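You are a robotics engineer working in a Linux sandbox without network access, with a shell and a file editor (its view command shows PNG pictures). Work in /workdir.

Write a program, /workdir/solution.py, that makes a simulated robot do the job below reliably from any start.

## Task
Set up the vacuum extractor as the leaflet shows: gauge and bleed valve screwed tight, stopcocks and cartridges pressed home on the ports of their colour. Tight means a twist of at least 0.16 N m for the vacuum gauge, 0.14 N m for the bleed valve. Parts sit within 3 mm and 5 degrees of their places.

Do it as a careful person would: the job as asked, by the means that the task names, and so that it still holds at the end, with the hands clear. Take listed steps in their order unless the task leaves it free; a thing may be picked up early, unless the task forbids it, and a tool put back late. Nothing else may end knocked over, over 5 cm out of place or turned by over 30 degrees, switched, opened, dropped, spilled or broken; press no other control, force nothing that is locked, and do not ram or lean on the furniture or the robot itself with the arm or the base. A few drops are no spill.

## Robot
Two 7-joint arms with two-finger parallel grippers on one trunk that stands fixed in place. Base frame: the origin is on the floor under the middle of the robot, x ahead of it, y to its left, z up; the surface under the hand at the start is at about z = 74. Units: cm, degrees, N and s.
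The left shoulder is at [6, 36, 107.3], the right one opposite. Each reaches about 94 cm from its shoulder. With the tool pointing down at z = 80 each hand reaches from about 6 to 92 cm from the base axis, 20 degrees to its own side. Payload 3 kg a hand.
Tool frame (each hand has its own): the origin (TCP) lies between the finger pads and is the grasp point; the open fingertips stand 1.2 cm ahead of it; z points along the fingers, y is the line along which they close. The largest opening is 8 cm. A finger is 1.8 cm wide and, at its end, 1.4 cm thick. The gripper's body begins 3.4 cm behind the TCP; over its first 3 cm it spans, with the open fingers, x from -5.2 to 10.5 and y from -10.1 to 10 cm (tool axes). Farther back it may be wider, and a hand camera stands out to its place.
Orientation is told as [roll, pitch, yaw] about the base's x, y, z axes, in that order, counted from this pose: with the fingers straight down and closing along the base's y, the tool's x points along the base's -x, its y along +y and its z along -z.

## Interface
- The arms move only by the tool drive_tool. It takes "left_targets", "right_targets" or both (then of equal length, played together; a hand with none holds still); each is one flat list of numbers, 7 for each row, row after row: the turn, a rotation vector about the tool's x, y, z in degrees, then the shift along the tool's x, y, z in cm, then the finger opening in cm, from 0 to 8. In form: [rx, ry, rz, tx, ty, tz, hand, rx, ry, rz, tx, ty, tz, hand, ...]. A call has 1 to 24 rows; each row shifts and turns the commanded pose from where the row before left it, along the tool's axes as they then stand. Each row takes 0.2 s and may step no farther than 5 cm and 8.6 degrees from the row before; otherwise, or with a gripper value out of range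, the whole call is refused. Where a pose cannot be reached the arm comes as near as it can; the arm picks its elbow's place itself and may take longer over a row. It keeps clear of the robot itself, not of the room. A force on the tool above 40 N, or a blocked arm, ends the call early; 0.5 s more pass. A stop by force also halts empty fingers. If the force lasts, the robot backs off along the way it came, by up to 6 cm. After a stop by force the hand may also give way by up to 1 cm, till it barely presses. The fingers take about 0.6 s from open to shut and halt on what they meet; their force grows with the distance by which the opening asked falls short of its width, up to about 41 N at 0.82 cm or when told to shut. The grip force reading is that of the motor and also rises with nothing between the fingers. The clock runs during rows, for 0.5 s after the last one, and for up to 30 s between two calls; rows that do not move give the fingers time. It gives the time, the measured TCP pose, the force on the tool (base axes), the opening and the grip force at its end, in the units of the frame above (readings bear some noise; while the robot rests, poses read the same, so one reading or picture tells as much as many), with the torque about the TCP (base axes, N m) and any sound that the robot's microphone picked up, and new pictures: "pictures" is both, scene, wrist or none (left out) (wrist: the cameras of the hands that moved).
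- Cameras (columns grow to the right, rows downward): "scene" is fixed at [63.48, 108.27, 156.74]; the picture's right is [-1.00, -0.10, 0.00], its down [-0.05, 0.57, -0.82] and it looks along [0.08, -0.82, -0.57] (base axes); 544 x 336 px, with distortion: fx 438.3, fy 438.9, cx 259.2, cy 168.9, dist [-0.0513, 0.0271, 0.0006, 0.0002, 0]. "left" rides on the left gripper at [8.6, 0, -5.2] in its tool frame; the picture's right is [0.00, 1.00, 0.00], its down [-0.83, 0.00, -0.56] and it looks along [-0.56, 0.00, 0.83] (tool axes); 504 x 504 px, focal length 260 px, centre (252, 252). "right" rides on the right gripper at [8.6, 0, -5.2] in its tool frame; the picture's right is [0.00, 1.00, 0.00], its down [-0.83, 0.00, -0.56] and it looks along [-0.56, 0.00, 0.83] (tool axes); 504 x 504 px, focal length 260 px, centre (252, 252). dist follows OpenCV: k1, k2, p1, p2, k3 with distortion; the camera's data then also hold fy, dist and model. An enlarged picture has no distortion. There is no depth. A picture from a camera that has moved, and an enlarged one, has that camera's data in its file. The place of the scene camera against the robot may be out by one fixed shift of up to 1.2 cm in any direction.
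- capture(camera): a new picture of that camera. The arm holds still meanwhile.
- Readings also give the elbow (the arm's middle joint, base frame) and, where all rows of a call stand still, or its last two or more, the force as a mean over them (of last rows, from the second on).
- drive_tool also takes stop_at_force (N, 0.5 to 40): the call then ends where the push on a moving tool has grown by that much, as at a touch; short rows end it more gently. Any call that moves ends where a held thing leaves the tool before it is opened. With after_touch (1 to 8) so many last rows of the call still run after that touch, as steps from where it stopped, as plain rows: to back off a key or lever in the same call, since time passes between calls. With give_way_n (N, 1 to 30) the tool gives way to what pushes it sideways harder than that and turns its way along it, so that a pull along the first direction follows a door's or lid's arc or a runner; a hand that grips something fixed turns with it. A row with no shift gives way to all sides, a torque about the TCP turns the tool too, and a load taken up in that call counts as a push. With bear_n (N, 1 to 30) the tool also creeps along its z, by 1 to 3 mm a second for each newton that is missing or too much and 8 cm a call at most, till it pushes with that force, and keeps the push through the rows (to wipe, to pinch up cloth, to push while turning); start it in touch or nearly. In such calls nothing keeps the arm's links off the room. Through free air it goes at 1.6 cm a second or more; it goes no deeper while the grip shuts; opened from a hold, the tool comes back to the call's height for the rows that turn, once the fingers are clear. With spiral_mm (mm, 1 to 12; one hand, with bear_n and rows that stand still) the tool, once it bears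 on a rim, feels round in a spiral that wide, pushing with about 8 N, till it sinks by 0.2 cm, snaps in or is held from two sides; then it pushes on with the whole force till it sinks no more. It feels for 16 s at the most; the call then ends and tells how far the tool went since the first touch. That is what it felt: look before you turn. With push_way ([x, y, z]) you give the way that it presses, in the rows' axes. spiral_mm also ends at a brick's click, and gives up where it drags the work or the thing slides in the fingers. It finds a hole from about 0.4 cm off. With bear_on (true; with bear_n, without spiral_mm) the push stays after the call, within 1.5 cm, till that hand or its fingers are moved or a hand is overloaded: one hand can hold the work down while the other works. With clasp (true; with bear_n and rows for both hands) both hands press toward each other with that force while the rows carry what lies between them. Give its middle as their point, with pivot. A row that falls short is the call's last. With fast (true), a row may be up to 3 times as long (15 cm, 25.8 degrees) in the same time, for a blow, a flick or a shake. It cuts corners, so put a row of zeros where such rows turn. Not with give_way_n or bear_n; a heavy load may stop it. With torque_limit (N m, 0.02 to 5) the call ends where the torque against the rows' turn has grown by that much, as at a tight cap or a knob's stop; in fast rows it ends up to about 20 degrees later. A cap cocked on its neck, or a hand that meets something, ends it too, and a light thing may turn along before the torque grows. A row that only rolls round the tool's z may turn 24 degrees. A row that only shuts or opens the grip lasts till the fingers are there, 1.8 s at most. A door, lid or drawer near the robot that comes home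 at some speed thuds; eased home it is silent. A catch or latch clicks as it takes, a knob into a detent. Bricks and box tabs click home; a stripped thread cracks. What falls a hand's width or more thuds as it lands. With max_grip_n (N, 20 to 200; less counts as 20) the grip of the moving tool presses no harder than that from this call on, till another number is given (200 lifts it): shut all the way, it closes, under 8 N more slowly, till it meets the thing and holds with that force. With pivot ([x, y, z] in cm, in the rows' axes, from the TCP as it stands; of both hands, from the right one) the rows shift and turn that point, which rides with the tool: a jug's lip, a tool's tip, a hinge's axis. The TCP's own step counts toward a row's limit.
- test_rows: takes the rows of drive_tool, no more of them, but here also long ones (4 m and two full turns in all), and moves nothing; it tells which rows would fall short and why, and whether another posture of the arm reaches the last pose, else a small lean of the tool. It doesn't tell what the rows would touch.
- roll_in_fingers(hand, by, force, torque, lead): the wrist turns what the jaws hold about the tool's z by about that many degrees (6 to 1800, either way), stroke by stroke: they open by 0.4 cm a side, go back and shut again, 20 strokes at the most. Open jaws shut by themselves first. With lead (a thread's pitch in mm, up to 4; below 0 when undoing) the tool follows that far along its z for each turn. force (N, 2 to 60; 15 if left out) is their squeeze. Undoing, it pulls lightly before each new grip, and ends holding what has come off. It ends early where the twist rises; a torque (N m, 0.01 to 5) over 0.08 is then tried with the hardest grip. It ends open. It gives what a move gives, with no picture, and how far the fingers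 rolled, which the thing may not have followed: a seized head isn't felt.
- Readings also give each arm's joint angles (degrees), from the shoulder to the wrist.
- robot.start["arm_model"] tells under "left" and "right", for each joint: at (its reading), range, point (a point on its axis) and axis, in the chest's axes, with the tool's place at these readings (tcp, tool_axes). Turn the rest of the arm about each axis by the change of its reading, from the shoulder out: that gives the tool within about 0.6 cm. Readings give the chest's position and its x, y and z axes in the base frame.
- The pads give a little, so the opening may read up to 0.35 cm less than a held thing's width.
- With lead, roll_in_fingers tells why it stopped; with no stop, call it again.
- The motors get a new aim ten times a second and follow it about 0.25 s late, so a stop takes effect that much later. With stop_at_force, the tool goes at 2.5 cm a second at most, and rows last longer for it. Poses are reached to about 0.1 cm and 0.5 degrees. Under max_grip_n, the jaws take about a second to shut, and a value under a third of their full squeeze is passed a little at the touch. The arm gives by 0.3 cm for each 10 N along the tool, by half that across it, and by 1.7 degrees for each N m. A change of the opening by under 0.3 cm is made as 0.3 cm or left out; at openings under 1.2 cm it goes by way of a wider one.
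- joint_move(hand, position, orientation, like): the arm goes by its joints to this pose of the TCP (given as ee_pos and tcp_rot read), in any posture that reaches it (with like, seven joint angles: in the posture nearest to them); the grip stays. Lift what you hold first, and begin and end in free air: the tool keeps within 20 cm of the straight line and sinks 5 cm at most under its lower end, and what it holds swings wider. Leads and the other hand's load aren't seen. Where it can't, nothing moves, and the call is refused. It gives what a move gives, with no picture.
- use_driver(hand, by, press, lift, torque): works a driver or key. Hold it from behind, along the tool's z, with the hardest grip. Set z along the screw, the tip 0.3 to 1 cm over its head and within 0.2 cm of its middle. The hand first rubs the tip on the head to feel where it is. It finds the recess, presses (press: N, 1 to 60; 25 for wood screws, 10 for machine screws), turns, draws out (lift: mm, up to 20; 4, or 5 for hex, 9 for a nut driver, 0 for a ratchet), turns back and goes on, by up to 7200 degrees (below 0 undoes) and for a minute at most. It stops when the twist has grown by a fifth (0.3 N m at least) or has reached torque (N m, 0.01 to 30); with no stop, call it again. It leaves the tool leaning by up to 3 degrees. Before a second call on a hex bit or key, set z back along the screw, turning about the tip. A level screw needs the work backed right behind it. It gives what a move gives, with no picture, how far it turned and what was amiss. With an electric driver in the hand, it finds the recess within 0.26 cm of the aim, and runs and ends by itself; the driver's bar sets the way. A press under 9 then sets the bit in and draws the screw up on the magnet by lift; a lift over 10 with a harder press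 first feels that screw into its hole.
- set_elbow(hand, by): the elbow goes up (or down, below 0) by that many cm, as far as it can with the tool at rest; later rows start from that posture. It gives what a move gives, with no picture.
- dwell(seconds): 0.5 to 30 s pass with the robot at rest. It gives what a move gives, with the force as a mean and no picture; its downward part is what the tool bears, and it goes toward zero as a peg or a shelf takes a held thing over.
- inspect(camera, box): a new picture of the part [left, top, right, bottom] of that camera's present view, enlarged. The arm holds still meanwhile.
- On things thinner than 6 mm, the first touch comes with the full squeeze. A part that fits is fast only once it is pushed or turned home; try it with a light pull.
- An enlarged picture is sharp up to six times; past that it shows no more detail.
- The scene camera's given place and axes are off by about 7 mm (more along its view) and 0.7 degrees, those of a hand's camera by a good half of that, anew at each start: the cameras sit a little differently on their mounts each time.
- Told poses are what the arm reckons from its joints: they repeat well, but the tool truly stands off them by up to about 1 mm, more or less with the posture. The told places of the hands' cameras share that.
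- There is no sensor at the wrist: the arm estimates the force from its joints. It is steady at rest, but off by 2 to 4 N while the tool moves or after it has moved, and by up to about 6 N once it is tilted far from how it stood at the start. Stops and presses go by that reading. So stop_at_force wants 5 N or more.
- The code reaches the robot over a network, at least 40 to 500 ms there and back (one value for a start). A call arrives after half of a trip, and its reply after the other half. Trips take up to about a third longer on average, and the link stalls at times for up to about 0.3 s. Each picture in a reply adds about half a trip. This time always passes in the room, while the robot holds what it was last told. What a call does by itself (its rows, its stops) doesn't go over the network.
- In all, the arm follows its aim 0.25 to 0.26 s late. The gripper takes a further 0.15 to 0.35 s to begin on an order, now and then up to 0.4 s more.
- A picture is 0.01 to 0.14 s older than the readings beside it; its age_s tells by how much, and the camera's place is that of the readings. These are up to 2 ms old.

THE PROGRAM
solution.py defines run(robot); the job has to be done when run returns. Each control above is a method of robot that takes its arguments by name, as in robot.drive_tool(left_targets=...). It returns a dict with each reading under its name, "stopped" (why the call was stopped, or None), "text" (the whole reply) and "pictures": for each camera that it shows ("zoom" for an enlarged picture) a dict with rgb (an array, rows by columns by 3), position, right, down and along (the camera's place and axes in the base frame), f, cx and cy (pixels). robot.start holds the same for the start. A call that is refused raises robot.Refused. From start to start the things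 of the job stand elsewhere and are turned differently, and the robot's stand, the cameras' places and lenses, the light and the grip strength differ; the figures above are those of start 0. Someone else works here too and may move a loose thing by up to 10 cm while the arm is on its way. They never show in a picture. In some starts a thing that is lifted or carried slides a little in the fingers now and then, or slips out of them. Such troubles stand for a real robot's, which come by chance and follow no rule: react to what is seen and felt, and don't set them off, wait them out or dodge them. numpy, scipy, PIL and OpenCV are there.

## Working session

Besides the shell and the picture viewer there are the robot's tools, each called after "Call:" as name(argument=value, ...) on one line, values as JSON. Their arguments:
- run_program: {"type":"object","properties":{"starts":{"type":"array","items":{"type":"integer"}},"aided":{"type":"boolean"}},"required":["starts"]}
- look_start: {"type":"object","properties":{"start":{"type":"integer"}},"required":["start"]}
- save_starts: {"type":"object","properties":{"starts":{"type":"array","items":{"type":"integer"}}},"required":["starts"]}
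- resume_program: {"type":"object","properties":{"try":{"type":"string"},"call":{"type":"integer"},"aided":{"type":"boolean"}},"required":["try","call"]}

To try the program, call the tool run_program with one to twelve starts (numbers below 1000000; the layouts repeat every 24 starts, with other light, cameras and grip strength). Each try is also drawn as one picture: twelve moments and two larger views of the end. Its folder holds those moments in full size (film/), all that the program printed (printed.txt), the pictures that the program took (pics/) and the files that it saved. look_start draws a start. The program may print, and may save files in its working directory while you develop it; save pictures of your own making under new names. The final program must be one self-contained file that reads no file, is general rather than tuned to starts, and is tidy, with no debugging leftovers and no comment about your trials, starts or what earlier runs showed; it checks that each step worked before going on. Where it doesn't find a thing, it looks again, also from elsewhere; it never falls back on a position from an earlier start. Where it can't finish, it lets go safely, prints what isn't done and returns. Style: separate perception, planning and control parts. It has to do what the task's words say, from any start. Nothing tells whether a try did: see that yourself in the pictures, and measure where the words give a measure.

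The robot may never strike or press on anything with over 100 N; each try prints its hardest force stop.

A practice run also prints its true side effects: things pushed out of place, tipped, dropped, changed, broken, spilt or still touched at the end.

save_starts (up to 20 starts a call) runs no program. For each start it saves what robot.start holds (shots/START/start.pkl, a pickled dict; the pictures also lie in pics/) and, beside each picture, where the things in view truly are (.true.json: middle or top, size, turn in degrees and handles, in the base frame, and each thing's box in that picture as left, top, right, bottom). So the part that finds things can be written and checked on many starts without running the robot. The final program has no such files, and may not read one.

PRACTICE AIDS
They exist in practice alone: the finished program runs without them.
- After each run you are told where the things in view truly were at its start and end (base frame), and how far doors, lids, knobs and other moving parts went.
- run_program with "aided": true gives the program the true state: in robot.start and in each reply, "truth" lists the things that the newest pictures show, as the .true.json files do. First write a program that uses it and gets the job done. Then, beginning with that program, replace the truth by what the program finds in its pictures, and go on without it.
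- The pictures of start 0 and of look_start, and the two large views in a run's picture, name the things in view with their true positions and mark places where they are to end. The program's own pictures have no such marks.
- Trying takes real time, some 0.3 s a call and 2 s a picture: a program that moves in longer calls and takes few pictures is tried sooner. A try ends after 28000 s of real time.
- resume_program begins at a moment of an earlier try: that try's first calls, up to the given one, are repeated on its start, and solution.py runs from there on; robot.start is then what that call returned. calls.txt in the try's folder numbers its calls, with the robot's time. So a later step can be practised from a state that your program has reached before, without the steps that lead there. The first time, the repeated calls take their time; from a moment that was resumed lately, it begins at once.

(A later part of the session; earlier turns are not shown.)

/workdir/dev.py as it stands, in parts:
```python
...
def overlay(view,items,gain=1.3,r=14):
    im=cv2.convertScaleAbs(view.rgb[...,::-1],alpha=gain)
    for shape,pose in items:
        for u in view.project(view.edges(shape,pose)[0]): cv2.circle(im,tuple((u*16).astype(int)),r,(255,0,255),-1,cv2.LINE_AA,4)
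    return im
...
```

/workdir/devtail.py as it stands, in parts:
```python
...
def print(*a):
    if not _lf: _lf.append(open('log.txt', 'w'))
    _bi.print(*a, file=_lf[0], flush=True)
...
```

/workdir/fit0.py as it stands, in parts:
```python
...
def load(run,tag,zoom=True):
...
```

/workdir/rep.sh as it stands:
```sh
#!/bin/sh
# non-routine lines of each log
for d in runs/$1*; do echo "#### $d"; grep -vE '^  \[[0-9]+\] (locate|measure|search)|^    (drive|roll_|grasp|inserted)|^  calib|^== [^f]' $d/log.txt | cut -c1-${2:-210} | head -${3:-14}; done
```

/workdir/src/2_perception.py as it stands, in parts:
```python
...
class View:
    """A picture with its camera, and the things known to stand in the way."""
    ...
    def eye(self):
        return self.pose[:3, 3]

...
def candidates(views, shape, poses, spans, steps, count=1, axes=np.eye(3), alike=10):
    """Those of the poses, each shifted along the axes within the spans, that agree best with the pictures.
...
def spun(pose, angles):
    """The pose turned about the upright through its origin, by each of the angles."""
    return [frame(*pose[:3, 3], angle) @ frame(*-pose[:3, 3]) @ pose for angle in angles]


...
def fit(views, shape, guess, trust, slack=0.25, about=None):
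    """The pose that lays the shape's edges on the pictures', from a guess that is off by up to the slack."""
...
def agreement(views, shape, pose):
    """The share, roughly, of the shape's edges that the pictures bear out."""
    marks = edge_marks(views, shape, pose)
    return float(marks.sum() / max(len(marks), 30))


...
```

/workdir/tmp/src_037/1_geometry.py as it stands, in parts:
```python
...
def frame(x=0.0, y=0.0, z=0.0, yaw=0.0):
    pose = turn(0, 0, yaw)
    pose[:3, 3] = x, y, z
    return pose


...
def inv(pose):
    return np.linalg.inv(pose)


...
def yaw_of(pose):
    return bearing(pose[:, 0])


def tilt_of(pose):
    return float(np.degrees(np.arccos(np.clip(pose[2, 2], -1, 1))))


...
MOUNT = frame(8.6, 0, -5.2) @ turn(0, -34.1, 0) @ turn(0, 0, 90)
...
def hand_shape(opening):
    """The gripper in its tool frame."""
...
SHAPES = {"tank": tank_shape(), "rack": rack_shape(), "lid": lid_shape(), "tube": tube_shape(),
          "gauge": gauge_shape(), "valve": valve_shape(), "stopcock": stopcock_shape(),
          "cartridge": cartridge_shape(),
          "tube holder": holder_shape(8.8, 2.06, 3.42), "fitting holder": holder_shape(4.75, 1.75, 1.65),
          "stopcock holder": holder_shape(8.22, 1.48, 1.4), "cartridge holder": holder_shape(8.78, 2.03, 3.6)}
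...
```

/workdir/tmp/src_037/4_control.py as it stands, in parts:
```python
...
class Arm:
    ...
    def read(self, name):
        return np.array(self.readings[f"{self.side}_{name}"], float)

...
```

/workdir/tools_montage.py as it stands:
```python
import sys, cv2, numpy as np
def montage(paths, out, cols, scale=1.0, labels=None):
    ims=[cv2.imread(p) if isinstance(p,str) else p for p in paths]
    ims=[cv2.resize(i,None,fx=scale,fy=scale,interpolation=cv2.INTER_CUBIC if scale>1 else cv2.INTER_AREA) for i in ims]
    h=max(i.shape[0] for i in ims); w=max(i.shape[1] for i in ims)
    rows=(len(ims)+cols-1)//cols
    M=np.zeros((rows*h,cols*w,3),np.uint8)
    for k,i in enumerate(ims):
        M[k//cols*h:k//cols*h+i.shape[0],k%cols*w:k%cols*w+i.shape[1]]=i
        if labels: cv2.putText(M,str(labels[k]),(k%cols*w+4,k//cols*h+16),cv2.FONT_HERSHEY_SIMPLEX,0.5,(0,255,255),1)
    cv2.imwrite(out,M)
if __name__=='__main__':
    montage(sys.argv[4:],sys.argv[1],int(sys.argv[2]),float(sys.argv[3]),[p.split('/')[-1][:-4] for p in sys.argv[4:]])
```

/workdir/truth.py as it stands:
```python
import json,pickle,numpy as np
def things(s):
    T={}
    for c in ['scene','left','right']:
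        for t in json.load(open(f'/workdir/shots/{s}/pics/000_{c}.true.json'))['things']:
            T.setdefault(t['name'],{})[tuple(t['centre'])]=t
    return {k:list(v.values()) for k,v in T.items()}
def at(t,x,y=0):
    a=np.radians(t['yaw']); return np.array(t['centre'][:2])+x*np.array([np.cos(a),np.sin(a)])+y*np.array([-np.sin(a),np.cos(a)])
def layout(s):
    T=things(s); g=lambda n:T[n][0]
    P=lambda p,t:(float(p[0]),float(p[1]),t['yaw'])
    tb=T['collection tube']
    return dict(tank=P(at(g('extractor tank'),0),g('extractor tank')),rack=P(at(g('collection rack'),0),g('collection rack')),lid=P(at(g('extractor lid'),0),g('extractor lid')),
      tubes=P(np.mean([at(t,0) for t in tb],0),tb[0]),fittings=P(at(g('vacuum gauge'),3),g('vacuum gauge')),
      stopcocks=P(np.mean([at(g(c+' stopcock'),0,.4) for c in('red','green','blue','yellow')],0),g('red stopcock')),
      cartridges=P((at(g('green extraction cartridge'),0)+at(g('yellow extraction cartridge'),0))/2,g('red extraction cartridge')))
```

Call:
run_program(starts=[154,155,156,157,158,159,160,161,162,163,164,165])

```text
start 154: the program ran to its end; ended at 864 s after 370 calls; force stops 1, the hardest at 40 N; side effects: none; picture: runs/038_start154/film.png
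truly, at the start (base frame, cm): extractor tank middle [78.1, 6.3, 79.8], turned -74.0 degrees; collection rack middle [58.5, 34.5, 79.0], turned -92.0 degrees; collection tube middle [85.3, 42.3, 79.3], turned -112.0 degrees; collection tube middle [83.6, 38.1, 79.3], turned -112.0 degrees; collection tube middle [81.9, 34.0, 79.3], turned -112.0 degrees; collection tube middle [80.2, 29.8, 79.3], turned -112.0 degrees; extractor lid middle [59.0, -12.4, 76.6], turned -88.0 degrees; vacuum gauge middle [69.8, 35.3, 76.5], turned -111.0 degrees; bleed valve middle [67.6, 29.7, 76.4], turned -111.0 degrees; red stopcock middle [72.1, -20.0, 76.3], turned -70.0 degrees; yellow stopcock middle [69.1, -11.5, 76.3], turned -70.0 degrees; green stopcock middle [73.6, -24.3, 76.3], turned -70.0 degrees; blue stopcock middle [70.6, -15.8, 76.3], turned -70.0 degrees; red extraction cartridge middle [83.7, -23.2, 78.2], turned -69.0 degrees; yellow extraction cartridge middle [86.9, -31.6, 78.2], turned -69.0 degrees; green extraction cartridge middle [82.1, -19.0, 78.2], turned -69.0 degrees
truly, at the end (base frame, cm): extractor tank middle [66.9, 8.1, 79.8], turned -70.0 degrees; collection rack middle [66.9, 8.1, 80.0], turned -70.0 degrees; collection tube middle [66.0, 10.7, 80.2], turned -8.0 degrees; collection tube middle [67.8, 5.4, 80.2], turned -80.0 degrees; collection tube middle [64.6, 14.3, 80.2], turned -77.0 degrees; collection tube middle [69.1, 1.9, 80.2], turned -97.0 degrees; extractor lid middle [67.0, 8.2, 85.9], turned -70.0 degrees; vacuum gauge middle [63.4, 17.9, 89.4], turned -68.0 degrees; bleed valve middle [70.6, -1.6, 89.3], turned -110.0 degrees; red stopcock middle [64.4, 14.2, 88.7], turned -69.0 degrees; yellow stopcock middle [65.7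, 10.6, 88.7], turned -69.0 degrees; green stopcock middle [67.6, 5.4, 88.7], turned -70.0 degrees; blue stopcock middle [68.9, 1.8, 88.7], turned -69.0 degrees; red extraction cartridge middle [64.7, 14.4, 93.3], turned -44.0 degrees; yellow extraction cartridge middle [66.0, 10.8, 93.2], turned -70.0 degrees; green extraction cartridge middle [68.0, 5.5, 93.3], turned -70.0 degrees

start 155: the program ran to its end; ended at 101 s after 39 calls; force stops 0; side effects: none; picture: runs/038_start155/film.png
truly, at the start (base frame, cm): extractor tank middle [79.6, 5.1, 79.8], turned -71.0 degrees; collection rack middle [60.0, 37.0, 79.0], turned -88.0 degrees; collection tube middle [78.4, 43.1, 79.3], turned -79.0 degrees; collection tube middle [79.2, 38.6, 79.3], turned -79.0 degrees; collection tube middle [80.1, 34.2, 79.3], turned -79.0 degrees; collection tube middle [80.9, 29.8, 79.3], turned -79.0 degrees; extractor lid middle [61.1, -12.7, 76.6], turned -78.0 degrees; vacuum gauge middle [69.4, 30.1, 76.5], turned -101.0 degrees; bleed valve middle [68.2, 24.2, 76.4], turned -101.0 degrees; red stopcock middle [70.9, -25.0, 76.3], turned -95.0 degrees; yellow stopcock middle [71.7, -16.0, 76.3], turned -95.0 degrees; green stopcock middle [70.5, -29.5, 76.3], turned -95.0 degrees; blue stopcock middle [71.3, -20.5, 76.3], turned -95.0 degrees; red extraction cartridge middle [84.6, -17.0, 78.2], turned -102.0 degrees; yellow extraction cartridge middle [82.7, -25.8, 78.2], turned -102.0 degrees; green extraction cartridge middle [85.6, -12.6, 78.2], turned -102.0 degrees
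truly, at the end (base frame, cm): extractor tank middle [79.6, 5.1, 79.8], turned -71.0 degrees; collection rack middle [60.0, 37.0, 79.0], turned -88.0 degrees; collection tube middle [78.4, 43.1, 79.3], turned -79.0 degrees; collection tube middle [79.2, 38.6, 79.3], turned -79.0 degrees; collection tube middle [80.1, 34.2, 79.3], turned -79.0 degrees; collection tube middle [80.9, 29.8, 79.3], turned -79.0 degrees; extractor lid middle [61.1, -12.7, 76.6], turned -78.0 degrees; vacuum gauge middle [69.4, 30.1, 76.5], turned -101.0 degrees; bleed valve middle [68.2, 24.2, 76.4], turned -101.0 degrees; red stopcock middle [70.9, -25.0, 76.3], turned -95.0 degrees; yellow stopcock middle [71.7, -16.0, 76.3], turned -95.0 degrees; green stopcock middle [70.5, -29.5, 76.3], turned -95.0 degrees; blue stopcock middle [71.3, -20.5, 76.3], turned -95.0 degrees; red extraction cartridge middle [84.6, -17.0, 78.2], turned -102.0 degrees; yellow extraction cartridge middle [82.7, -25.8, 78.2], turned -102.0 degrees; green extraction cartridge middle [85.6, -12.6, 78.2], turned -102.0 degrees

start 156: the program ran to its end; ended at 818 s after 342 calls; force stops 0; side effects: none; picture: runs/038_start156/film.png
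truly, at the start (base frame, cm): extractor tank middle [77.8, 9.3, 79.8], turned -98.0 degrees; collection rack middle [63.8, 29.7, 79.0], turned -95.0 degrees; collection tube middle [88.4, 40.0, 79.3], turned -103.0 degrees; collection tube middle [87.3, 35.6, 79.3], turned -103.0 degrees; collection tube middle [86.3, 31.3, 79.3], turned -103.0 degrees; collection tube middle [85.3, 26.9, 79.3], turned -103.0 degrees; extractor lid middle [59.4, -23.8, 76.6], turned -96.0 degrees; vacuum gauge middle [76.8, 36.1, 76.5], turned -91.0 degrees; bleed valve middle [76.7, 30.1, 76.4], turned -91.0 degrees; red stopcock middle [69.2, -24.3, 76.3], turned -94.0 degrees; yellow stopcock middle [69.9, -15.3, 76.3], turned -94.0 degrees; green stopcock middle [68.9, -28.8, 76.3], turned -94.0 degrees; blue stopcock middle [69.6, -19.8, 76.3], turned -94.0 degrees; red extraction cartridge middle [81.1, -17.1, 78.2], turned -70.0 degrees; yellow extraction cartridge middle [84.1, -25.5, 78.2], turned -70.0 degrees; green extraction cartridge middle [79.6, -12.8, 78.2], turned -70.0 degrees
truly, at the end (base frame, cm): extractor tank middle [65.9, 2.1, 79.8], turned -100.0 degrees; collection rack middle [66.0, 2.2, 80.0], turned -101.0 degrees; collection tube middle [66.5, 4.9, 80.2], turned -90.0 degrees; collection tube middle [65.4, -0.6, 80.2], turned -60.0 degrees; collection tube middle [67.2, 8.7, 80.2], turned -70.0 degrees; collection tube middle [64.7, -4.3, 80.2], turned 0.0 degrees; extractor lid middle [65.8, 2.2, 85.9], turned -100.0 degrees; vacuum gauge middle [67.7, 12.4, 89.4], turned -98.0 degrees; bleed valve middle [64.0, -8.1, 89.3], turned -90.0 degrees; red stopcock middle [66.6, 8.7, 88.7], turned -100.0 degrees; yellow stopcock middle [65.9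, 5.0, 88.7], turned -101.0 degrees; green stopcock middle [65.0, -0.5, 88.7], turned -99.0 degrees; blue stopcock middle [64.3, -4.3, 88.7], turned -100.0 degrees; red extraction cartridge middle [67.0, 8.7, 93.3], turned -80.0 degrees; yellow extraction cartridge middle [66.3, 4.9, 93.2], turned -121.0 degrees; green extraction cartridge middle [65.3, -0.6, 93.3], turned -70.0 degrees

start 157: the program ran to its end; ended at 906 s after 371 calls; force stops 0; side effects: none; picture: runs/038_start157/film.png
truly, at the start (base frame, cm): extractor tank middle [76.6, 2.8, 79.8], turned -74.0 degrees; collection rack middle [59.9, 35.3, 79.0], turned -83.0 degrees; collection tube middle [87.0, 32.3, 79.3], turned -120.0 degrees; collection tube middle [84.7, 28.4, 79.3], turned -120.0 degrees; collection tube middle [82.5, 24.5, 79.3], turned -120.0 degrees; collection tube middle [80.2, 20.6, 79.3], turned -120.0 degrees; extractor lid middle [62.3, -13.4, 76.6], turned -91.0 degrees; vacuum gauge middle [71.9, 26.2, 76.5], turned -115.0 degrees; bleed valve middle [69.4, 20.7, 76.4], turned -115.0 degrees; red stopcock middle [70.0, -25.6, 76.3], turned -88.0 degrees; yellow stopcock middle [69.8, -16.6, 76.3], turned -88.0 degrees; green stopcock middle [70.2, -30.1, 76.3], turned -88.0 degrees; blue stopcock middle [69.9, -21.1, 76.3], turned -88.0 degrees; red extraction cartridge middle [84.4, -19.1, 78.2], turned -124.0 degrees; yellow extraction cartridge middle [79.4, -26.6, 78.2], turned -124.0 degrees; green extraction cartridge middle [86.9, -15.4, 78.2], turned -124.0 degrees
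truly, at the end (base frame, cm): extractor tank middle [57.9, 13.2, 79.8], turned -80.0 degrees; collection rack middle [58.0, 13.1, 80.0], turned -80.0 degrees; collection tube middle [58.5, 10.4, 80.2], turned -120.0 degrees; collection tube middle [56.9, 19.6, 80.2], turned -80.0 degrees; collection tube middle [59.1, 6.6, 80.2], turned -113.0 degrees; extractor lid middle [57.9, 13.2, 85.9], turned -80.0 degrees; vacuum gauge middle [56.1, 23.5, 89.4], turned -80.0 degrees; bleed valve middle [59.7, 3.0, 89.3], turned -29.0 degrees; red stopcock middle [56.4, 19.7, 88.7], turned -80.0 degrees; yellow stopcock middle [57.0, 15.9, 88.7], turned -79.0 degrees; green stopcock middle [58.0, 10.4, 88.7], turned -81.0 degrees; blue stopcock middle [58.7, 6.7, 88.7], turned -80.0 degrees; red extraction cartridge middle [56.8, 19.7, 93.3], turned -176.0 degrees; yellow extraction cartridge middle [57.4, 16.0, 93.3], turned -110.0 degrees; green extraction cartridge middle [58.4, 10.5, 93.2], turned 170.0 degrees; blue extraction cartridge middle [59.0, 6.7, 93.2], turned -110.0 degrees

start 158: the program ran to its end; ended at 826 s after 359 calls; force stops 0; side effects: none; picture: runs/038_start158/film.png
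truly, at the start (base frame, cm): extractor tank middle [77.8, 2.6, 79.8], turned -109.0 degrees; collection rack middle [65.5, 31.8, 79.0], turned -100.0 degrees; collection tube middle [86.1, 37.4, 79.3], turned -88.0 degrees; collection tube middle [86.2, 32.9, 79.3], turned -88.0 degrees; collection tube middle [86.4, 28.4, 79.3], turned -88.0 degrees; collection tube middle [86.6, 23.9, 79.3], turned -88.0 degrees; extractor lid middle [58.4, -22.5, 76.6], turned -90.0 degrees; vacuum gauge middle [79.2, 25.7, 76.5], turned -113.0 degrees; bleed valve middle [76.8, 20.2, 76.4], turned -113.0 degrees; red stopcock middle [65.7, -20.7, 76.3], turned -92.0 degrees; yellow stopcock middle [66.0, -11.7, 76.3], turned -92.0 degrees; green stopcock middle [65.6, -25.2, 76.3], turned -92.0 degrees; blue stopcock middle [65.9, -16.2, 76.3], turned -92.0 degrees; red extraction cartridge middle [80.7, -21.7, 78.2], turned -86.0 degrees; yellow extraction cartridge middle [81.4, -30.7, 78.2], turned -86.0 degrees; green extraction cartridge middle [80.4, -17.2, 78.2], turned -86.0 degrees
truly, at the end (base frame, cm): extractor tank middle [62.9, 5.1, 79.8], turned -110.0 degrees; collection rack middle [63.0, 5.1, 80.0], turned -110.0 degrees; collection tube middle [63.9, 7.7, 80.2], turned -60.0 degrees; collection tube middle [61.9, 2.4, 80.2], turned -131.0 degrees; collection tube middle [65.2, 11.3, 80.2], turned -60.0 degrees; collection tube middle [60.7, -1.1, 80.2], turned -139.0 degrees; extractor lid middle [62.9, 5.1, 85.9], turned -110.0 degrees; vacuum gauge middle [66.5, 14.8, 89.4], turned -110.0 degrees; bleed valve middle [59.4, -4.7, 89.3], turned -80.0 degrees; red stopcock middle [64.8, 11.4, 88.7], turned -110.0 degrees; yellow stopcock middle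 [63.5, 7.8, 88.7], turned -110.0 degrees; green stopcock middle [61.6, 2.6, 88.7], turned -109.0 degrees; blue stopcock middle [60.3, -1.0, 88.7], turned -109.0 degrees; red extraction cartridge middle [65.2, 11.3, 93.2], turned -90.0 degrees; yellow extraction cartridge middle [63.9, 7.7, 93.2], turned -90.0 degrees; green extraction cartridge middle [61.9, 2.4, 93.4], turned -90.0 degrees

start 159: the program ran to its end; ended at 911 s after 345 calls; force stops 0; side effects: none; picture: runs/038_start159/film.png
truly, at the start (base frame, cm): extractor tank middle [70.6, 5.0, 79.8], turned -106.0 degrees; collection rack middle [59.2, 32.2, 79.0], turned -87.0 degrees; collection tube middle [83.9, 38.8, 79.3], turned -87.0 degrees; collection tube middle [84.1, 34.3, 79.3], turned -87.0 degrees; collection tube middle [84.3, 29.8, 79.3], turned -87.0 degrees; collection tube middle [84.6, 25.3, 79.3], turned -87.0 degrees; extractor lid middle [62.0, -25.8, 76.6], turned -96.0 degrees; vacuum gauge middle [68.5, 35.7, 76.5], turned -82.0 degrees; bleed valve middle [69.3, 29.8, 76.4], turned -82.0 degrees; red stopcock middle [75.6, -25.8, 76.3], turned -80.0 degrees; yellow stopcock middle [73.9, -16.9, 76.3], turned -80.0 degrees; green stopcock middle [76.4, -30.2, 76.3], turned -80.0 degrees; blue stopcock middle [74.8, -21.3, 76.3], turned -80.0 degrees; red extraction cartridge middle [88.3, -17.8, 78.2], turned -117.0 degrees; yellow extraction cartridge middle [84.2, -25.8, 78.2], turned -117.0 degrees; green extraction cartridge middle [90.4, -13.8, 78.2], turned -117.0 degrees
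truly, at the end (base frame, cm): extractor tank middle [67.9, 2.1, 79.8], turned -100.0 degrees; collection rack middle [67.9, 2.0, 80.0], turned -101.0 degrees; collection tube middle [68.4, 4.8, 80.2], turned -90.0 degrees; collection tube middle [67.3, -0.7, 80.2], turned -90.0 degrees; collection tube middle [69.2, 8.6, 80.2], turned -111.0 degrees; collection tube middle [66.7, -4.4, 80.2], turned -80.0 degrees; extractor lid middle [67.9, 2.1, 85.9], turned -100.0 degrees; vacuum gauge middle [69.7, 12.3, 89.4], turned -101.0 degrees; bleed valve middle [66.0, -8.1, 89.3], turned -80.0 degrees; red stopcock middle [68.7, 8.7, 88.7], turned -100.0 degrees; yellow stopcock middle [68.0, 4.9, 88.7], turned -100.0 degrees; green stopcock middle [67.0, -0.6, 88.7], turned -100.0 degrees; blue stopcock middle [66.3, -4.3, 88.7], turned -100.0 degrees; red extraction cartridge middle [69.1, 8.6, 93.3], turned -80.0 degrees; yellow extraction cartridge middle [68.4, 4.9, 93.3], turned -110.0 degrees; green extraction cartridge middle [67.4, -0.7, 93.3], turned -1.0 degrees

start 160: the program ran to its end; ended at 787 s after 340 calls; force stops 0; side effects: none; picture: runs/038_start160/film.png
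truly, at the start (base frame, cm): extractor tank middle [73.2, 9.9, 79.8], turned -88.0 degrees; collection rack middle [58.8, 34.0, 79.0], turned -93.0 degrees; collection tube middle [83.3, 33.8, 79.3], turned -88.0 degrees; collection tube middle [83.4, 29.3, 79.3], turned -88.0 degrees; collection tube middle [83.6, 24.8, 79.3], turned -88.0 degrees; collection tube middle [83.8, 20.3, 79.3], turned -88.0 degrees; extractor lid middle [62.2, -28.8, 76.6], turned -76.0 degrees; vacuum gauge middle [70.7, 36.1, 76.5], turned -107.0 degrees; bleed valve middle [69.0, 30.4, 76.4], turned -107.0 degrees; red stopcock middle [73.2, -18.2, 76.3], turned -100.0 degrees; yellow stopcock middle [74.9, -9.3, 76.3], turned -100.0 degrees; green stopcock middle [72.4, -22.6, 76.3], turned -100.0 degrees; blue stopcock middle [74.0, -13.8, 76.3], turned -100.0 degrees; red extraction cartridge middle [86.3, -20.2, 78.2], turned -57.0 degrees; yellow extraction cartridge middle [91.2, -27.7, 78.2], turned -57.0 degrees; green extraction cartridge middle [83.8, -16.4, 78.2], turned -57.0 degrees
truly, at the end (base frame, cm): extractor tank middle [65.9, 8.9, 79.8], turned -70.0 degrees; collection rack middle [66.0, 8.9, 80.0], turned -71.0 degrees; collection tube middle [65.0, 11.6, 80.2], turned -60.0 degrees; collection tube middle [66.8, 6.2, 80.2], turned -60.0 degrees; collection tube middle [63.7, 15.2, 80.2], turned -81.0 degrees; collection tube middle [68.1, 2.8, 80.2], turned -60.0 degrees; extractor lid middle [65.9, 8.9, 85.9], turned -70.0 degrees; vacuum gauge middle [62.4, 18.7, 89.4], turned -69.0 degrees; bleed valve middle [69.4, -0.8, 89.3], turned -111.0 degrees; red stopcock middle [63.3, 15.0, 88.7], turned -70.0 degrees; yellow stopcock middle [64.5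, 11.4, 88.7], turned -70.0 degrees; green stopcock middle [66.4, 6.2, 88.7], turned -71.0 degrees; blue stopcock middle [67.7, 2.6, 88.7], turned -70.0 degrees; red extraction cartridge middle [63.6, 15.2, 93.2], turned -60.0 degrees; yellow extraction cartridge middle [64.9, 11.6, 93.3], turned -80.0 degrees; green extraction cartridge middle [66.8, 6.3, 93.2], turned -140.0 degrees

start 161: the program ran to its end; ended at 771 s after 341 calls; force stops 0; side effects: none; picture: runs/038_start161/film.png
truly, at the start (base frame, cm): extractor tank middle [74.7, 5.7, 79.8], turned -109.0 degrees; collection rack middle [61.8, 34.6, 79.0], turned -97.0 degrees; collection tube middle [82.2, 38.5, 79.3], turned -103.0 degrees; collection tube middle [81.2, 34.1, 79.3], turned -103.0 degrees; collection tube middle [80.2, 29.7, 79.3], turned -103.0 degrees; collection tube middle [79.2, 25.3, 79.3], turned -103.0 degrees; extractor lid middle [60.3, -26.3, 76.6], turned -88.0 degrees; vacuum gauge middle [71.9, 28.6, 76.5], turned -95.0 degrees; bleed valve middle [71.4, 22.6, 76.4], turned -95.0 degrees; red stopcock middle [73.7, -20.8, 76.3], turned -94.0 degrees; yellow stopcock middle [74.2, -11.8, 76.3], turned -94.0 degrees; green stopcock middle [73.4, -25.3, 76.3], turned -94.0 degrees; blue stopcock middle [74.0, -16.3, 76.3], turned -94.0 degrees; red extraction cartridge middle [82.0, -22.1, 78.2], turned -86.0 degrees; yellow extraction cartridge middle [82.7, -31.1, 78.2], turned -86.0 degrees; green extraction cartridge middle [81.6, -17.6, 78.2], turned -86.0 degrees
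truly, at the end (base frame, cm): extractor tank middle [63.3, 5.1, 79.8], turned -110.0 degrees; collection rack middle [63.3, 5.1, 80.0], turned -109.0 degrees; collection tube middle [64.2, 7.8, 80.2], turned -109.0 degrees; collection tube middle [62.5, 2.5, 80.2], turned -109.0 degrees; collection tube middle [65.5, 11.4, 80.2], turned -99.0 degrees; collection tube middle [61.1, -1.0, 80.2], turned -99.0 degrees; extractor lid middle [63.3, 5.2, 85.9], turned -110.0 degrees; vacuum gauge middle [66.8, 15.0, 89.4], turned -108.0 degrees; bleed valve middle [59.8, -4.6, 89.3], turned -68.0 degrees; red stopcock middle [65.2, 11.5, 88.7], turned -109.0 degrees; yellow stopcock middle [63.9, 8.0, 88.7], turned -109.0 degrees; green stopcock middle [62.0, 2.7, 88.7], turned -110.0 degrees; blue stopcock middle [60.7, -0.9, 88.7], turned -109.0 degrees; red extraction cartridge middle [65.5, 11.4, 93.2], turned -89.0 degrees; yellow extraction cartridge middle [64.3, 7.8, 93.2], turned -90.0 degrees; green extraction cartridge middle [62.4, 2.6, 93.3], turned -89.0 degrees

start 162: the program ran to its end; ended at 853 s after 342 calls; force stops 0; side effects: none; picture: runs/038_start162/film.png
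truly, at the start (base frame, cm): extractor tank middle [76.9, 2.6, 79.8], turned -70.0 degrees; collection rack middle [60.4, 28.1, 79.0], turned -79.0 degrees; collection tube middle [83.0, 34.1, 79.3], turned -85.0 degrees; collection tube middle [83.4, 29.7, 79.3], turned -85.0 degrees; collection tube middle [83.7, 25.2, 79.3], turned -85.0 degrees; collection tube middle [84.1, 20.7, 79.3], turned -85.0 degrees; extractor lid middle [62.0, -26.0, 76.6], turned -90.0 degrees; vacuum gauge middle [75.9, 33.6, 76.5], turned -113.0 degrees; bleed valve middle [73.7, 28.0, 76.4], turned -113.0 degrees; red stopcock middle [74.1, -26.0, 76.3], turned -59.0 degrees; yellow stopcock middle [69.5, -18.3, 76.3], turned -59.0 degrees; green stopcock middle [76.4, -29.9, 76.3], turned -59.0 degrees; blue stopcock middle [71.8, -22.1, 76.3], turned -59.0 degrees; red extraction cartridge middle [86.8, -18.9, 78.2], turned -98.0 degrees; yellow extraction cartridge middle [85.6, -27.8, 78.2], turned -98.0 degrees; green extraction cartridge middle [87.4, -14.5, 78.2], turned -98.0 degrees
truly, at the end (base frame, cm): extractor tank middle [68.0, 2.9, 79.8], turned -80.0 degrees; collection rack middle [68.1, 3.1, 80.0], turned -80.0 degrees; collection tube middle [67.7, 5.8, 80.2], turned -149.0 degrees; collection tube middle [68.7, 0.2, 80.2], turned -65.0 degrees; collection tube middle [67.0, 9.5, 80.2], turned -90.0 degrees; collection tube middle [69.2, -3.4, 80.2], turned -63.0 degrees; extractor lid middle [68.0, 2.9, 85.9], turned -80.0 degrees; vacuum gauge middle [66.1, 13.1, 89.4], turned -80.0 degrees; bleed valve middle [69.8, -7.3, 89.3], turned -110.0 degrees; red stopcock middle [66.4, 9.3, 88.7], turned -79.0 degrees; yellow stopcock middle [67.1, 5.6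, 88.7], turned -79.0 degrees; green stopcock middle [68.1, 0.1, 88.7], turned -81.0 degrees; blue stopcock middle [68.8, -3.7, 88.7], turned -79.0 degrees; red extraction cartridge middle [66.8, 9.4, 93.3], turned -80.0 degrees; yellow extraction cartridge middle [67.5, 5.6, 93.2], turned -60.0 degrees; green extraction cartridge middle [68.5, 0.2, 93.3], turned -170.0 degrees

start 163: the program ran to its end; ended at 824 s after 349 calls; force stops 0; side effects: none; picture: runs/038_start163/film.png
truly, at the start (base frame, cm): extractor tank middle [71.6, 4.7, 79.8], turned -86.0 degrees; collection rack middle [60.3, 30.1, 79.0], turned -92.0 degrees; collection tube middle [81.2, 39.2, 79.3], turned -93.0 degrees; collection tube middle [81.1, 34.7, 79.3], turned -93.0 degrees; collection tube middle [80.9, 30.2, 79.3], turned -93.0 degrees; collection tube middle [80.7, 25.7, 79.3], turned -93.0 degrees; extractor lid middle [63.4, -27.6, 76.6], turned -101.0 degrees; vacuum gauge middle [70.4, 32.7, 76.5], turned -80.0 degrees; bleed valve middle [71.5, 26.8, 76.4], turned -80.0 degrees; red stopcock middle [73.0, -24.2, 76.3], turned -91.0 degrees; yellow stopcock middle [73.2, -15.2, 76.3], turned -91.0 degrees; green stopcock middle [72.9, -28.7, 76.3], turned -91.0 degrees; blue stopcock middle [73.1, -19.7, 76.3], turned -91.0 degrees; red extraction cartridge middle [82.1, -13.9, 78.2], turned -81.0 degrees; yellow extraction cartridge middle [83.6, -22.8, 78.2], turned -81.0 degrees; green extraction cartridge middle [81.4, -9.5, 78.2], turned -81.0 degrees
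truly, at the end (base frame, cm): extractor tank middle [67.9, 5.0, 79.8], turned -80.0 degrees; collection rack middle [68.0, 5.1, 80.0], turned -80.0 degrees; collection tube middle [67.4, 7.9, 80.2], turned -69.0 degrees; collection tube middle [68.4, 2.3, 80.2], turned -150.0 degrees; collection tube middle [66.8, 11.6, 80.2], turned -60.0 degrees; collection tube middle [69.1, -1.4, 80.2], turned -59.0 degrees; extractor lid middle [67.8, 5.1, 85.9], turned -80.0 degrees; vacuum gauge middle [66.0, 15.3, 89.4], turned -80.0 degrees; bleed valve middle [69.6, -5.2, 89.3], turned -80.0 degrees; red stopcock middle [66.3, 11.5, 88.7], turned -79.0 degrees; yellow stopcock middle [66.9, 7.7, 88.7], turned -80.0 degrees; green stopcock middle [67.9, 2.2, 88.7], turned -81.0 degrees; blue stopcock middle [68.6, -1.5, 88.7], turned -79.0 degrees; red extraction cartridge middle [66.7, 11.6, 93.2], turned -80.0 degrees; yellow extraction cartridge middle [67.3, 7.8, 93.2], turned -90.0 degrees; green extraction cartridge middle [68.3, 2.3, 93.2], turned -161.0 degrees

start 164: the program ran to its end; ended at 857 s after 347 calls; force stops 0; side effects: none; picture: runs/038_start164/film.png
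truly, at the start (base frame, cm): extractor tank middle [78.2, 6.8, 79.8], turned -118.0 degrees; collection rack middle [57.6, 33.5, 79.0], turned -91.0 degrees; collection tube middle [87.8, 41.0, 79.3], turned -99.0 degrees; collection tube middle [87.1, 36.5, 79.3], turned -99.0 degrees; collection tube middle [86.4, 32.1, 79.3], turned -99.0 degrees; collection tube middle [85.7, 27.6, 79.3], turned -99.0 degrees; extractor lid middle [59.9, -15.7, 76.6], turned -86.0 degrees; vacuum gauge middle [74.0, 33.3, 76.5], turned -71.0 degrees; bleed valve middle [75.9, 27.6, 76.4], turned -71.0 degrees; red stopcock middle [70.2, -26.6, 76.3], turned -88.0 degrees; yellow stopcock middle [69.9, -17.6, 76.3], turned -88.0 degrees; green stopcock middle [70.4, -31.0, 76.3], turned -88.0 degrees; blue stopcock middle [70.0, -22.1, 76.3], turned -88.0 degrees; red extraction cartridge middle [79.3, -24.3, 78.2], turned -97.0 degrees; yellow extraction cartridge middle [78.2, -33.2, 78.2], turned -97.0 degrees; green extraction cartridge middle [79.9, -19.8, 78.2], turned -97.0 degrees
truly, at the end (base frame, cm): extractor tank middle [68.0, 4.8, 79.8], turned -80.0 degrees; collection rack middle [67.9, 4.8, 80.0], turned -80.0 degrees; collection tube middle [67.4, 7.6, 80.2], turned 40.0 degrees; collection tube middle [68.4, 2.0, 80.2], turned 40.0 degrees; collection tube middle [66.7, 11.3, 80.2], turned 50.0 degrees; collection tube middle [69.1, -1.7, 80.2], turned -69.0 degrees; extractor lid middle [68.0, 4.8, 85.9], turned -80.0 degrees; vacuum gauge middle [66.1, 15.0, 89.4], turned -78.0 degrees; bleed valve middle [69.8, -5.5, 89.3], turned -70.0 degrees; red stopcock middle [66.4, 11.2, 88.7], turned -80.0 degrees; yellow stopcock middle [67.1, 7.5,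 88.7], turned -80.0 degrees; green stopcock middle [68.1, 2.0, 88.7], turned -81.0 degrees; blue stopcock middle [68.8, -1.8, 88.7], turned -79.0 degrees; red extraction cartridge middle [66.8, 11.3, 93.2], turned 0.0 degrees; yellow extraction cartridge middle [67.5, 7.5, 93.3], turned -90.0 degrees; green extraction cartridge middle [68.5, 2.0, 93.2], turned -100.0 degrees

start 165: the program ran to its end; ended at 799 s after 346 calls; force stops 0; side effects: none; picture: runs/038_start165/film.png
truly, at the start (base frame, cm): extractor tank middle [71.0, 8.9, 79.8], turned -86.0 degrees; collection rack middle [60.5, 32.4, 79.0], turned -88.0 degrees; collection tube middle [81.0, 41.1, 79.3], turned -54.0 degrees; collection tube middle [83.7, 37.5, 79.3], turned -54.0 degrees; collection tube middle [86.4, 33.8, 79.3], turned -54.0 degrees; collection tube middle [89.0, 30.2, 79.3], turned -54.0 degrees; extractor lid middle [59.3, -25.3, 76.6], turned -89.0 degrees; vacuum gauge middle [71.7, 33.2, 76.5], turned -107.0 degrees; bleed valve middle [69.9, 27.4, 76.4], turned -107.0 degrees; red stopcock middle [68.1, -20.4, 76.3], turned -88.0 degrees; yellow stopcock middle [67.9, -11.4, 76.3], turned -88.0 degrees; green stopcock middle [68.2, -24.9, 76.3], turned -88.0 degrees; blue stopcock middle [68.0, -15.9, 76.3], turned -88.0 degrees; red extraction cartridge middle [86.5, -13.5, 78.2], turned -117.0 degrees; yellow extraction cartridge middle [82.5, -21.6, 78.2], turned -117.0 degrees; green extraction cartridge middle [88.6, -9.5, 78.2], turned -117.0 degrees
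truly, at the end (base frame, cm): extractor tank middle [65.0, 5.0, 79.8], turned -110.0 degrees; collection rack middle [65.0, 5.0, 80.0], turned -110.0 degrees; collection tube middle [65.9, 7.7, 80.2], turned -60.0 degrees; collection tube middle [64.0, 2.4, 80.2], turned -60.0 degrees; collection tube middle [67.2, 11.2, 80.2], turned 70.0 degrees; collection tube middle [62.7, -1.1, 80.2], turned -41.0 degrees; extractor lid middle [64.9, 4.9, 85.9], turned -110.0 degrees; vacuum gauge middle [68.4, 14.7, 89.4], turned -110.0 degrees; bleed valve middle [61.3, -4.8, 89.3], turned -110.0 degrees; red stopcock middle [66.8, 11.3, 88.7], turned -109.0 degrees; yellow stopcock middle [65.5, 7.7, 88.7], turned -109.0 degrees; green stopcock middle [63.6, 2.4, 88.7], turned -109.0 degrees; blue stopcock middle [62.3, -1.1, 88.7], turned -109.0 degrees; red extraction cartridge middle [67.2, 11.1, 93.3], turned -89.0 degrees; yellow extraction cartridge middle [65.9, 7.6, 93.3], turned -120.0 degrees; green extraction cartridge middle [63.9, 2.3, 93.2], turned 11.0 degrees
```

```bash
cd /workdir && ./rep.sh 038 230 16; echo; cut -c1-200 runs/038_start155/log.txt | tail -32
```

```text
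#### runs/038_start154
the tank slipped in the fingers
the left hand met something on its way
DONE
#### runs/038_start155
Traceback (most recent call last):
  File "solution.py", line 2193, in run
    for name, step in J.steps: step()
                               ~~~~^^
  File "solution.py", line 1979, in find_things
    self.survey(self.arms["right"], "lid")
    ~~~~~~~~~~~^^^^^^^^^^^^^^^^^^^^^^^^^^^
  File "solution.py", line 1516, in survey
    raise Trouble(f"the {arm.side} camera could not be calibrated")
<run_path>.Trouble: the right camera could not be calibrated

end call 36 t 94.2 [51.98, 42.01, 109.95] [0.2, 0.0, -30.0] F [0.4, -2.0, 0.6] Tz 0.02 o 7.99 0.0  
end call 37 t 94.2 [59.0, -12.49, 109.0] [0.0, 14.9, 0.1] F [-0.9, -0.3, 0.5] Tz -0.05 o 7.99 0.1  
#### runs/038_start156
DONE
#### runs/038_start157
the lid stopped 2.2 cm short of its seat
DONE
#### runs/038_start158
the tank slipped in the fingers
DONE
#### runs/038_start159
DONE
#### runs/038_start160
DONE
#### runs/038_start161
DONE
#### runs/038_start162
DONE
#### runs/038_start163
the rack is not in its place
== find rack call 51 t 110 real 186 cpu 23
  lost at (60.26 30.03 73.99 | yaw -91.92 tilt 0.14)
  FOUND rack on None mid [63.4 37.2 79. ] (63.40 37.18 74.00 | dir -0 tilt 0.0) truth 
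DONE
#### runs/038_start164
DONE
#### runs/038_start165
DONE

  [0] search 0.92 (61.12 -12.57 73.35 | yaw -78.10 tilt 0.06) next 0.50
  [1] search 0.68 (71.44 -22.52 73.75 | yaw -94.77 tilt 0.00) next 0.54
  [2] search 0.71 (83.79 -18.98 73.65 | yaw -102.28 tilt 0.03) next 0.54
  [3] search 0.88 (61.03 -12.49 73.47 | yaw -78.07 tilt 0.02) next 0.50
  [4] search 0.87 (61.01 -12.50 73.48 | yaw -78.10 tilt 0.02) next 0.50
  [5] search 0.88 (61.04 -12.49 73.49 | yaw -78.14 tilt 0.02) next 0.51
Traceback (most recent call last):
  File "solution.py", line 2193, in run
    for name, step in J.steps: step()
                               ~~~~^^
  File "solution.py", line 1979, in find_things
    self.survey(self.arms["right"], "lid")
    ~~~~~~~~~~~^^^^^^^^^^^^^^^^^^^^^^^^^^^
  File "solution.py", line 1516, in survey
    raise Trouble(f"the {arm.side} camera could not be calibrated")
<run_path>.Trouble: the right camera could not be calibrated

end call 36 t 94.2 [51.98, 42.01, 109.95] [0.2, 0.0, -30.0] F [0.4, -2.0, 0.6] Tz 0.02 o 7.99 0.0  
end call 37 t 94.2 [59.0, -12.49, 109.0] [0.0, 14.9, 0.1] F [-0.9, -0.3, 0.5] Tz -0.05 o 7.99 0.1  
== end call 39 t 101 real 151 cpu 16
```

```bash
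cd /workdir && cat runs/038_start155/calls.txt | cut -c1-120 | head -20; ls runs/038_start155/pics | head -30; grep -n -B12 -A8 "met something" runs/038_start154/log.txt | cut -c1-260
```

```text
1 3.5 s drive_tool
2 7.2 s drive_tool
3 7.5 s inspect
4 18.9 s drive_tool
5 19.3 s inspect
6 23.9 s drive_tool
7 24.3 s inspect
8 29.0 s drive_tool
9 29.3 s inspect
10 32.1 s drive_tool
11 32.5 s inspect
12 38.5 s drive_tool
13 40.6 s drive_tool
14 41.0 s inspect
15 45.6 s drive_tool
16 46.0 s inspect
17 50.6 s drive_tool
18 51.0 s inspect
19 55.6 s drive_tool
20 56.0 s inspect
000_left.json
000_left.png
000_right.json
000_right.png
000_scene.json
000_scene.png
004_zoom.json
004_zoom.png
007_zoom.json
007_zoom.png
009_zoom.json
009_zoom.png
012_zoom.json
012_zoom.png
015_zoom.json
015_zoom.png
019_zoom.json
019_zoom.png
022_zoom.json
022_zoom.png
024_zoom.json
024_zoom.png
027_zoom.json
027_zoom.png
030_zoom.json
030_zoom.png
034_zoom.json
034_zoom.png
037_zoom.json
037_zoom.png
16-  [11] locate tank 0.73 (78.11 6.23 73.99 | yaw -73.93 tilt 0.06) change [-0.01  0.01 -0.01] rot [ 0.01  0.01 -0.02] 
17-    grasp tank o 0.59 call 38
18-    drive {}  call 40 t 93.5 [66.02, 6.34, 86.39] [0.8, -0.3, -71.1] F [0.0, -0.2, 0.4] Tz -0.12 o 0.0 34.0 row 9 (left hand): the held thing left the tool 
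19-  [12] search 0.45 (78.56 0.16 73.97 | yaw -73.73 tilt 0.07) next 0.27
20-the tank slipped in the fingers
21-== tank call 45 t 103 real 167 cpu 24
22-  [13] locate tank 0.75 (78.54 0.17 73.99 | yaw -73.65 tilt 0.03) change [-0.01 -0.02 -0.01] rot [0.03 0.01 0.07] 
23-  [14] locate tank 0.62 (78.56 0.17 74.01 | yaw -73.64 tilt 0.00) change [0.   0.01 0.02] rot [-0.02 -0.02  0.01] 
24-    grasp tank o 0.59 call 51
25-    drive {}  call 53 t 118.0 [75.08, -0.89, 86.92] [0.7, -7.4, -73.9] F [1.8, -0.5, -1.4] Tz -0.1 o 1.43 0.3 row 3 (left hand): the force on the tool passed its limit at 40 N (the readings are from after the stop) 
26-    drive {'stop_at_force': 6}  call 55 t 120.8 [74.77, -1.06, 86.47] [0.4, -7.3, -73.8] F [-1.8, -1.1, -2.4] Tz 0.03 o 0.57 43.9 row 2 (left hand): touch 
27-  [15] search 0.52 (78.36 0.23 74.05 | yaw -73.78 tilt 0.06) next 0.30
28:the left hand met something on its way
29-== tank call 59 t 129 real 200 cpu 27
30-  [16] locate tank 0.74 (78.42 0.18 74.00 | yaw -73.69 tilt 0.04) change [ 0.06  0.04 -0.  ] rot [0.03 0.01 0.09] 
31-  [17] locate tank 0.72 (78.43 0.19 73.99 | yaw -73.70 tilt 0.01) change [-0.    0.01 -0.01] rot [-0.03 -0.   -0.02] 
32-    grasp tank o 0.59 call 65
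33-  [18] locate tank 0.79 (66.91 8.07 74.00 | yaw -69.74 tilt 0.03) change [-0.1  -0.06  0.  ] rot [0.03 0.02 0.26] 
34-  [19] locate rack 0.87 (58.52 34.45 74.00 | yaw -91.82 tilt 0.01) change [ 0.02  0.01 -0.  ] rot [ 0.01 -0.   -0.01] 
35-  [20] measure rack 0.85 (58.54 34.45 73.99 | yaw -91.76 tilt 0.03) change [-0.    0.02 -0.01] rot [-0.02  0.02  0.06] 
36-    grasp rack o 1.32 call 80
```

```bash
cd /workdir && cat > tmp/cal.py <<'E'
from dev import *
import json
from PIL import Image
def pic(run,n):
    j=json.load(open(f'runs/{run}/pics/{n:03d}_zoom.json')); j['rgb']=np.array(Image.open(f'runs/{run}/pics/{n:03d}_zoom.png').convert('RGB')); return j
print(json.load(open('runs/038_start155/pics/007_zoom.json')))
E
python -c "exec(open('tmp/cal.py').read())" | cut -c1-600; head -16 runs/038_start154/log.txt | tail -6 | cut -c1-200
```

```text
{'position': [52.59, -12.57, 103.09], 'right': [0.0023, 1.0, 0.0012], 'down': [0.8273, -0.0026, 0.5618], 'along': [0.5618, -0.0003, -0.8273], 'f': 260.1, 'cx': 252.0, 'cy': 252.0, 'age_s': 0.054}
  [9] search 0.58 (68.37 32.67 73.99 | yaw -111.29 tilt 0.01) next 0.44
  calib [-0.06 -0.17  0.17] [-0.68 -0.09 -0.1 ] (58.51 34.47 74.00 | yaw -91.80 tilt 0.02) [0.86, 0.85, 0.82, 0.8, 0.8]
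== rack call 32 t 77 real 131 cpu 21
== tank call 32 t 77 real 131 cpu 21
  [10] locate tank 0.80 (78.11 6.22 73.99 | yaw -73.91 tilt 0.05) change [ 0.03 -0.02  0.  ] rot [ 0.05 -0.    0.22] 
  [11] locate tank 0.73 (78.11 6.23 73.99 | yaw -73.93 tilt 0.06) change [-0.01  0.01 -0.01] rot [ 0.01  0.01 -0.02] 
```

```bash
cd /workdir && cat >> tmp/cal.py <<'E'
sh=SHAPES['lid']; P=frame(61.12,-12.57,74,-78.1); ims=[]
for n in (7,9,12,15):
    j=pic('038_start155',n); v=View(j,np.eye(4)); tool=v.told@inv(MOUNT); v.screens=[(hand_shape(8),tool)]
    rough=candidates([v],sh,spun(P,range(-4,5)),(2.4,2.4),0.2)[0]
    Q=fit([v],sh,rough,(3,3,1,1,1,20),0.4)
    print(n,tool[:3,3].round(1),rough[:3,3].round(2),Q[:3,3].round(2),round(yaw_of(Q),2),round(tilt_of(Q),2),round(agreement([v],sh,Q),2))
    r3=candidates([v],sh,spun(P,range(-4,5)),(2.4,2.4,1.2),(0.2,0.2,0.3))[0]
    Q3=fit([v],sh,r3,(3,3,1,1,1,20),0.4)
    print('   3d',r3[:3,3].round(2),Q3[:3,3].round(2),round(yaw_of(Q3),2),round(tilt_of(Q3),2),round(agreement([v],sh,Q3),2))
    ims.append(overlay(v,[(sh,Q)],r=8))
montage(ims,'tmp/m.png',2,1.0,['7','9','12','15'])
E
OMP_NUM_THREADS=1 python -c "exec(open('tmp/cal.py').read())" | tail -8
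```

```text
7 [ 61.2 -12.6  97.9] [ 61.12 -12.57  74.  ] [ 61.37 -12.52  72.87] -77.97 0.37 0.93
   3d [ 61.32 -12.57  73.1 ] [ 61.37 -12.52  72.86] -77.97 0.36 0.93
9 [ 61.2 -12.5  97.9] [ 60.92 -12.97  74.  ] [ 60.87 -12.85  73.5 ] -78.29 0.31 0.68
   3d [ 60.92 -12.37  72.8 ] [ 60.86 -12.45  72.88] -77.94 0.27 0.93
12 [ 61.1 -12.6  97.9] [ 61.12 -12.97  74.  ] [ 60.79 -12.95  72.88] -77.95 0.36 0.92
   3d [ 60.72 -12.97  72.8 ] [ 60.79 -12.95  72.87] -77.98 0.38 0.92
15 [ 61.1 -12.6  89.9] [ 61.32 -13.57  74.  ] [ 61.23 -13.47  73.77] -78.59 1.09 0.46
   3d [ 60.72 -12.97  72.8 ] [ 60.8  -12.96  72.87] -77.99 0.37 0.91
```

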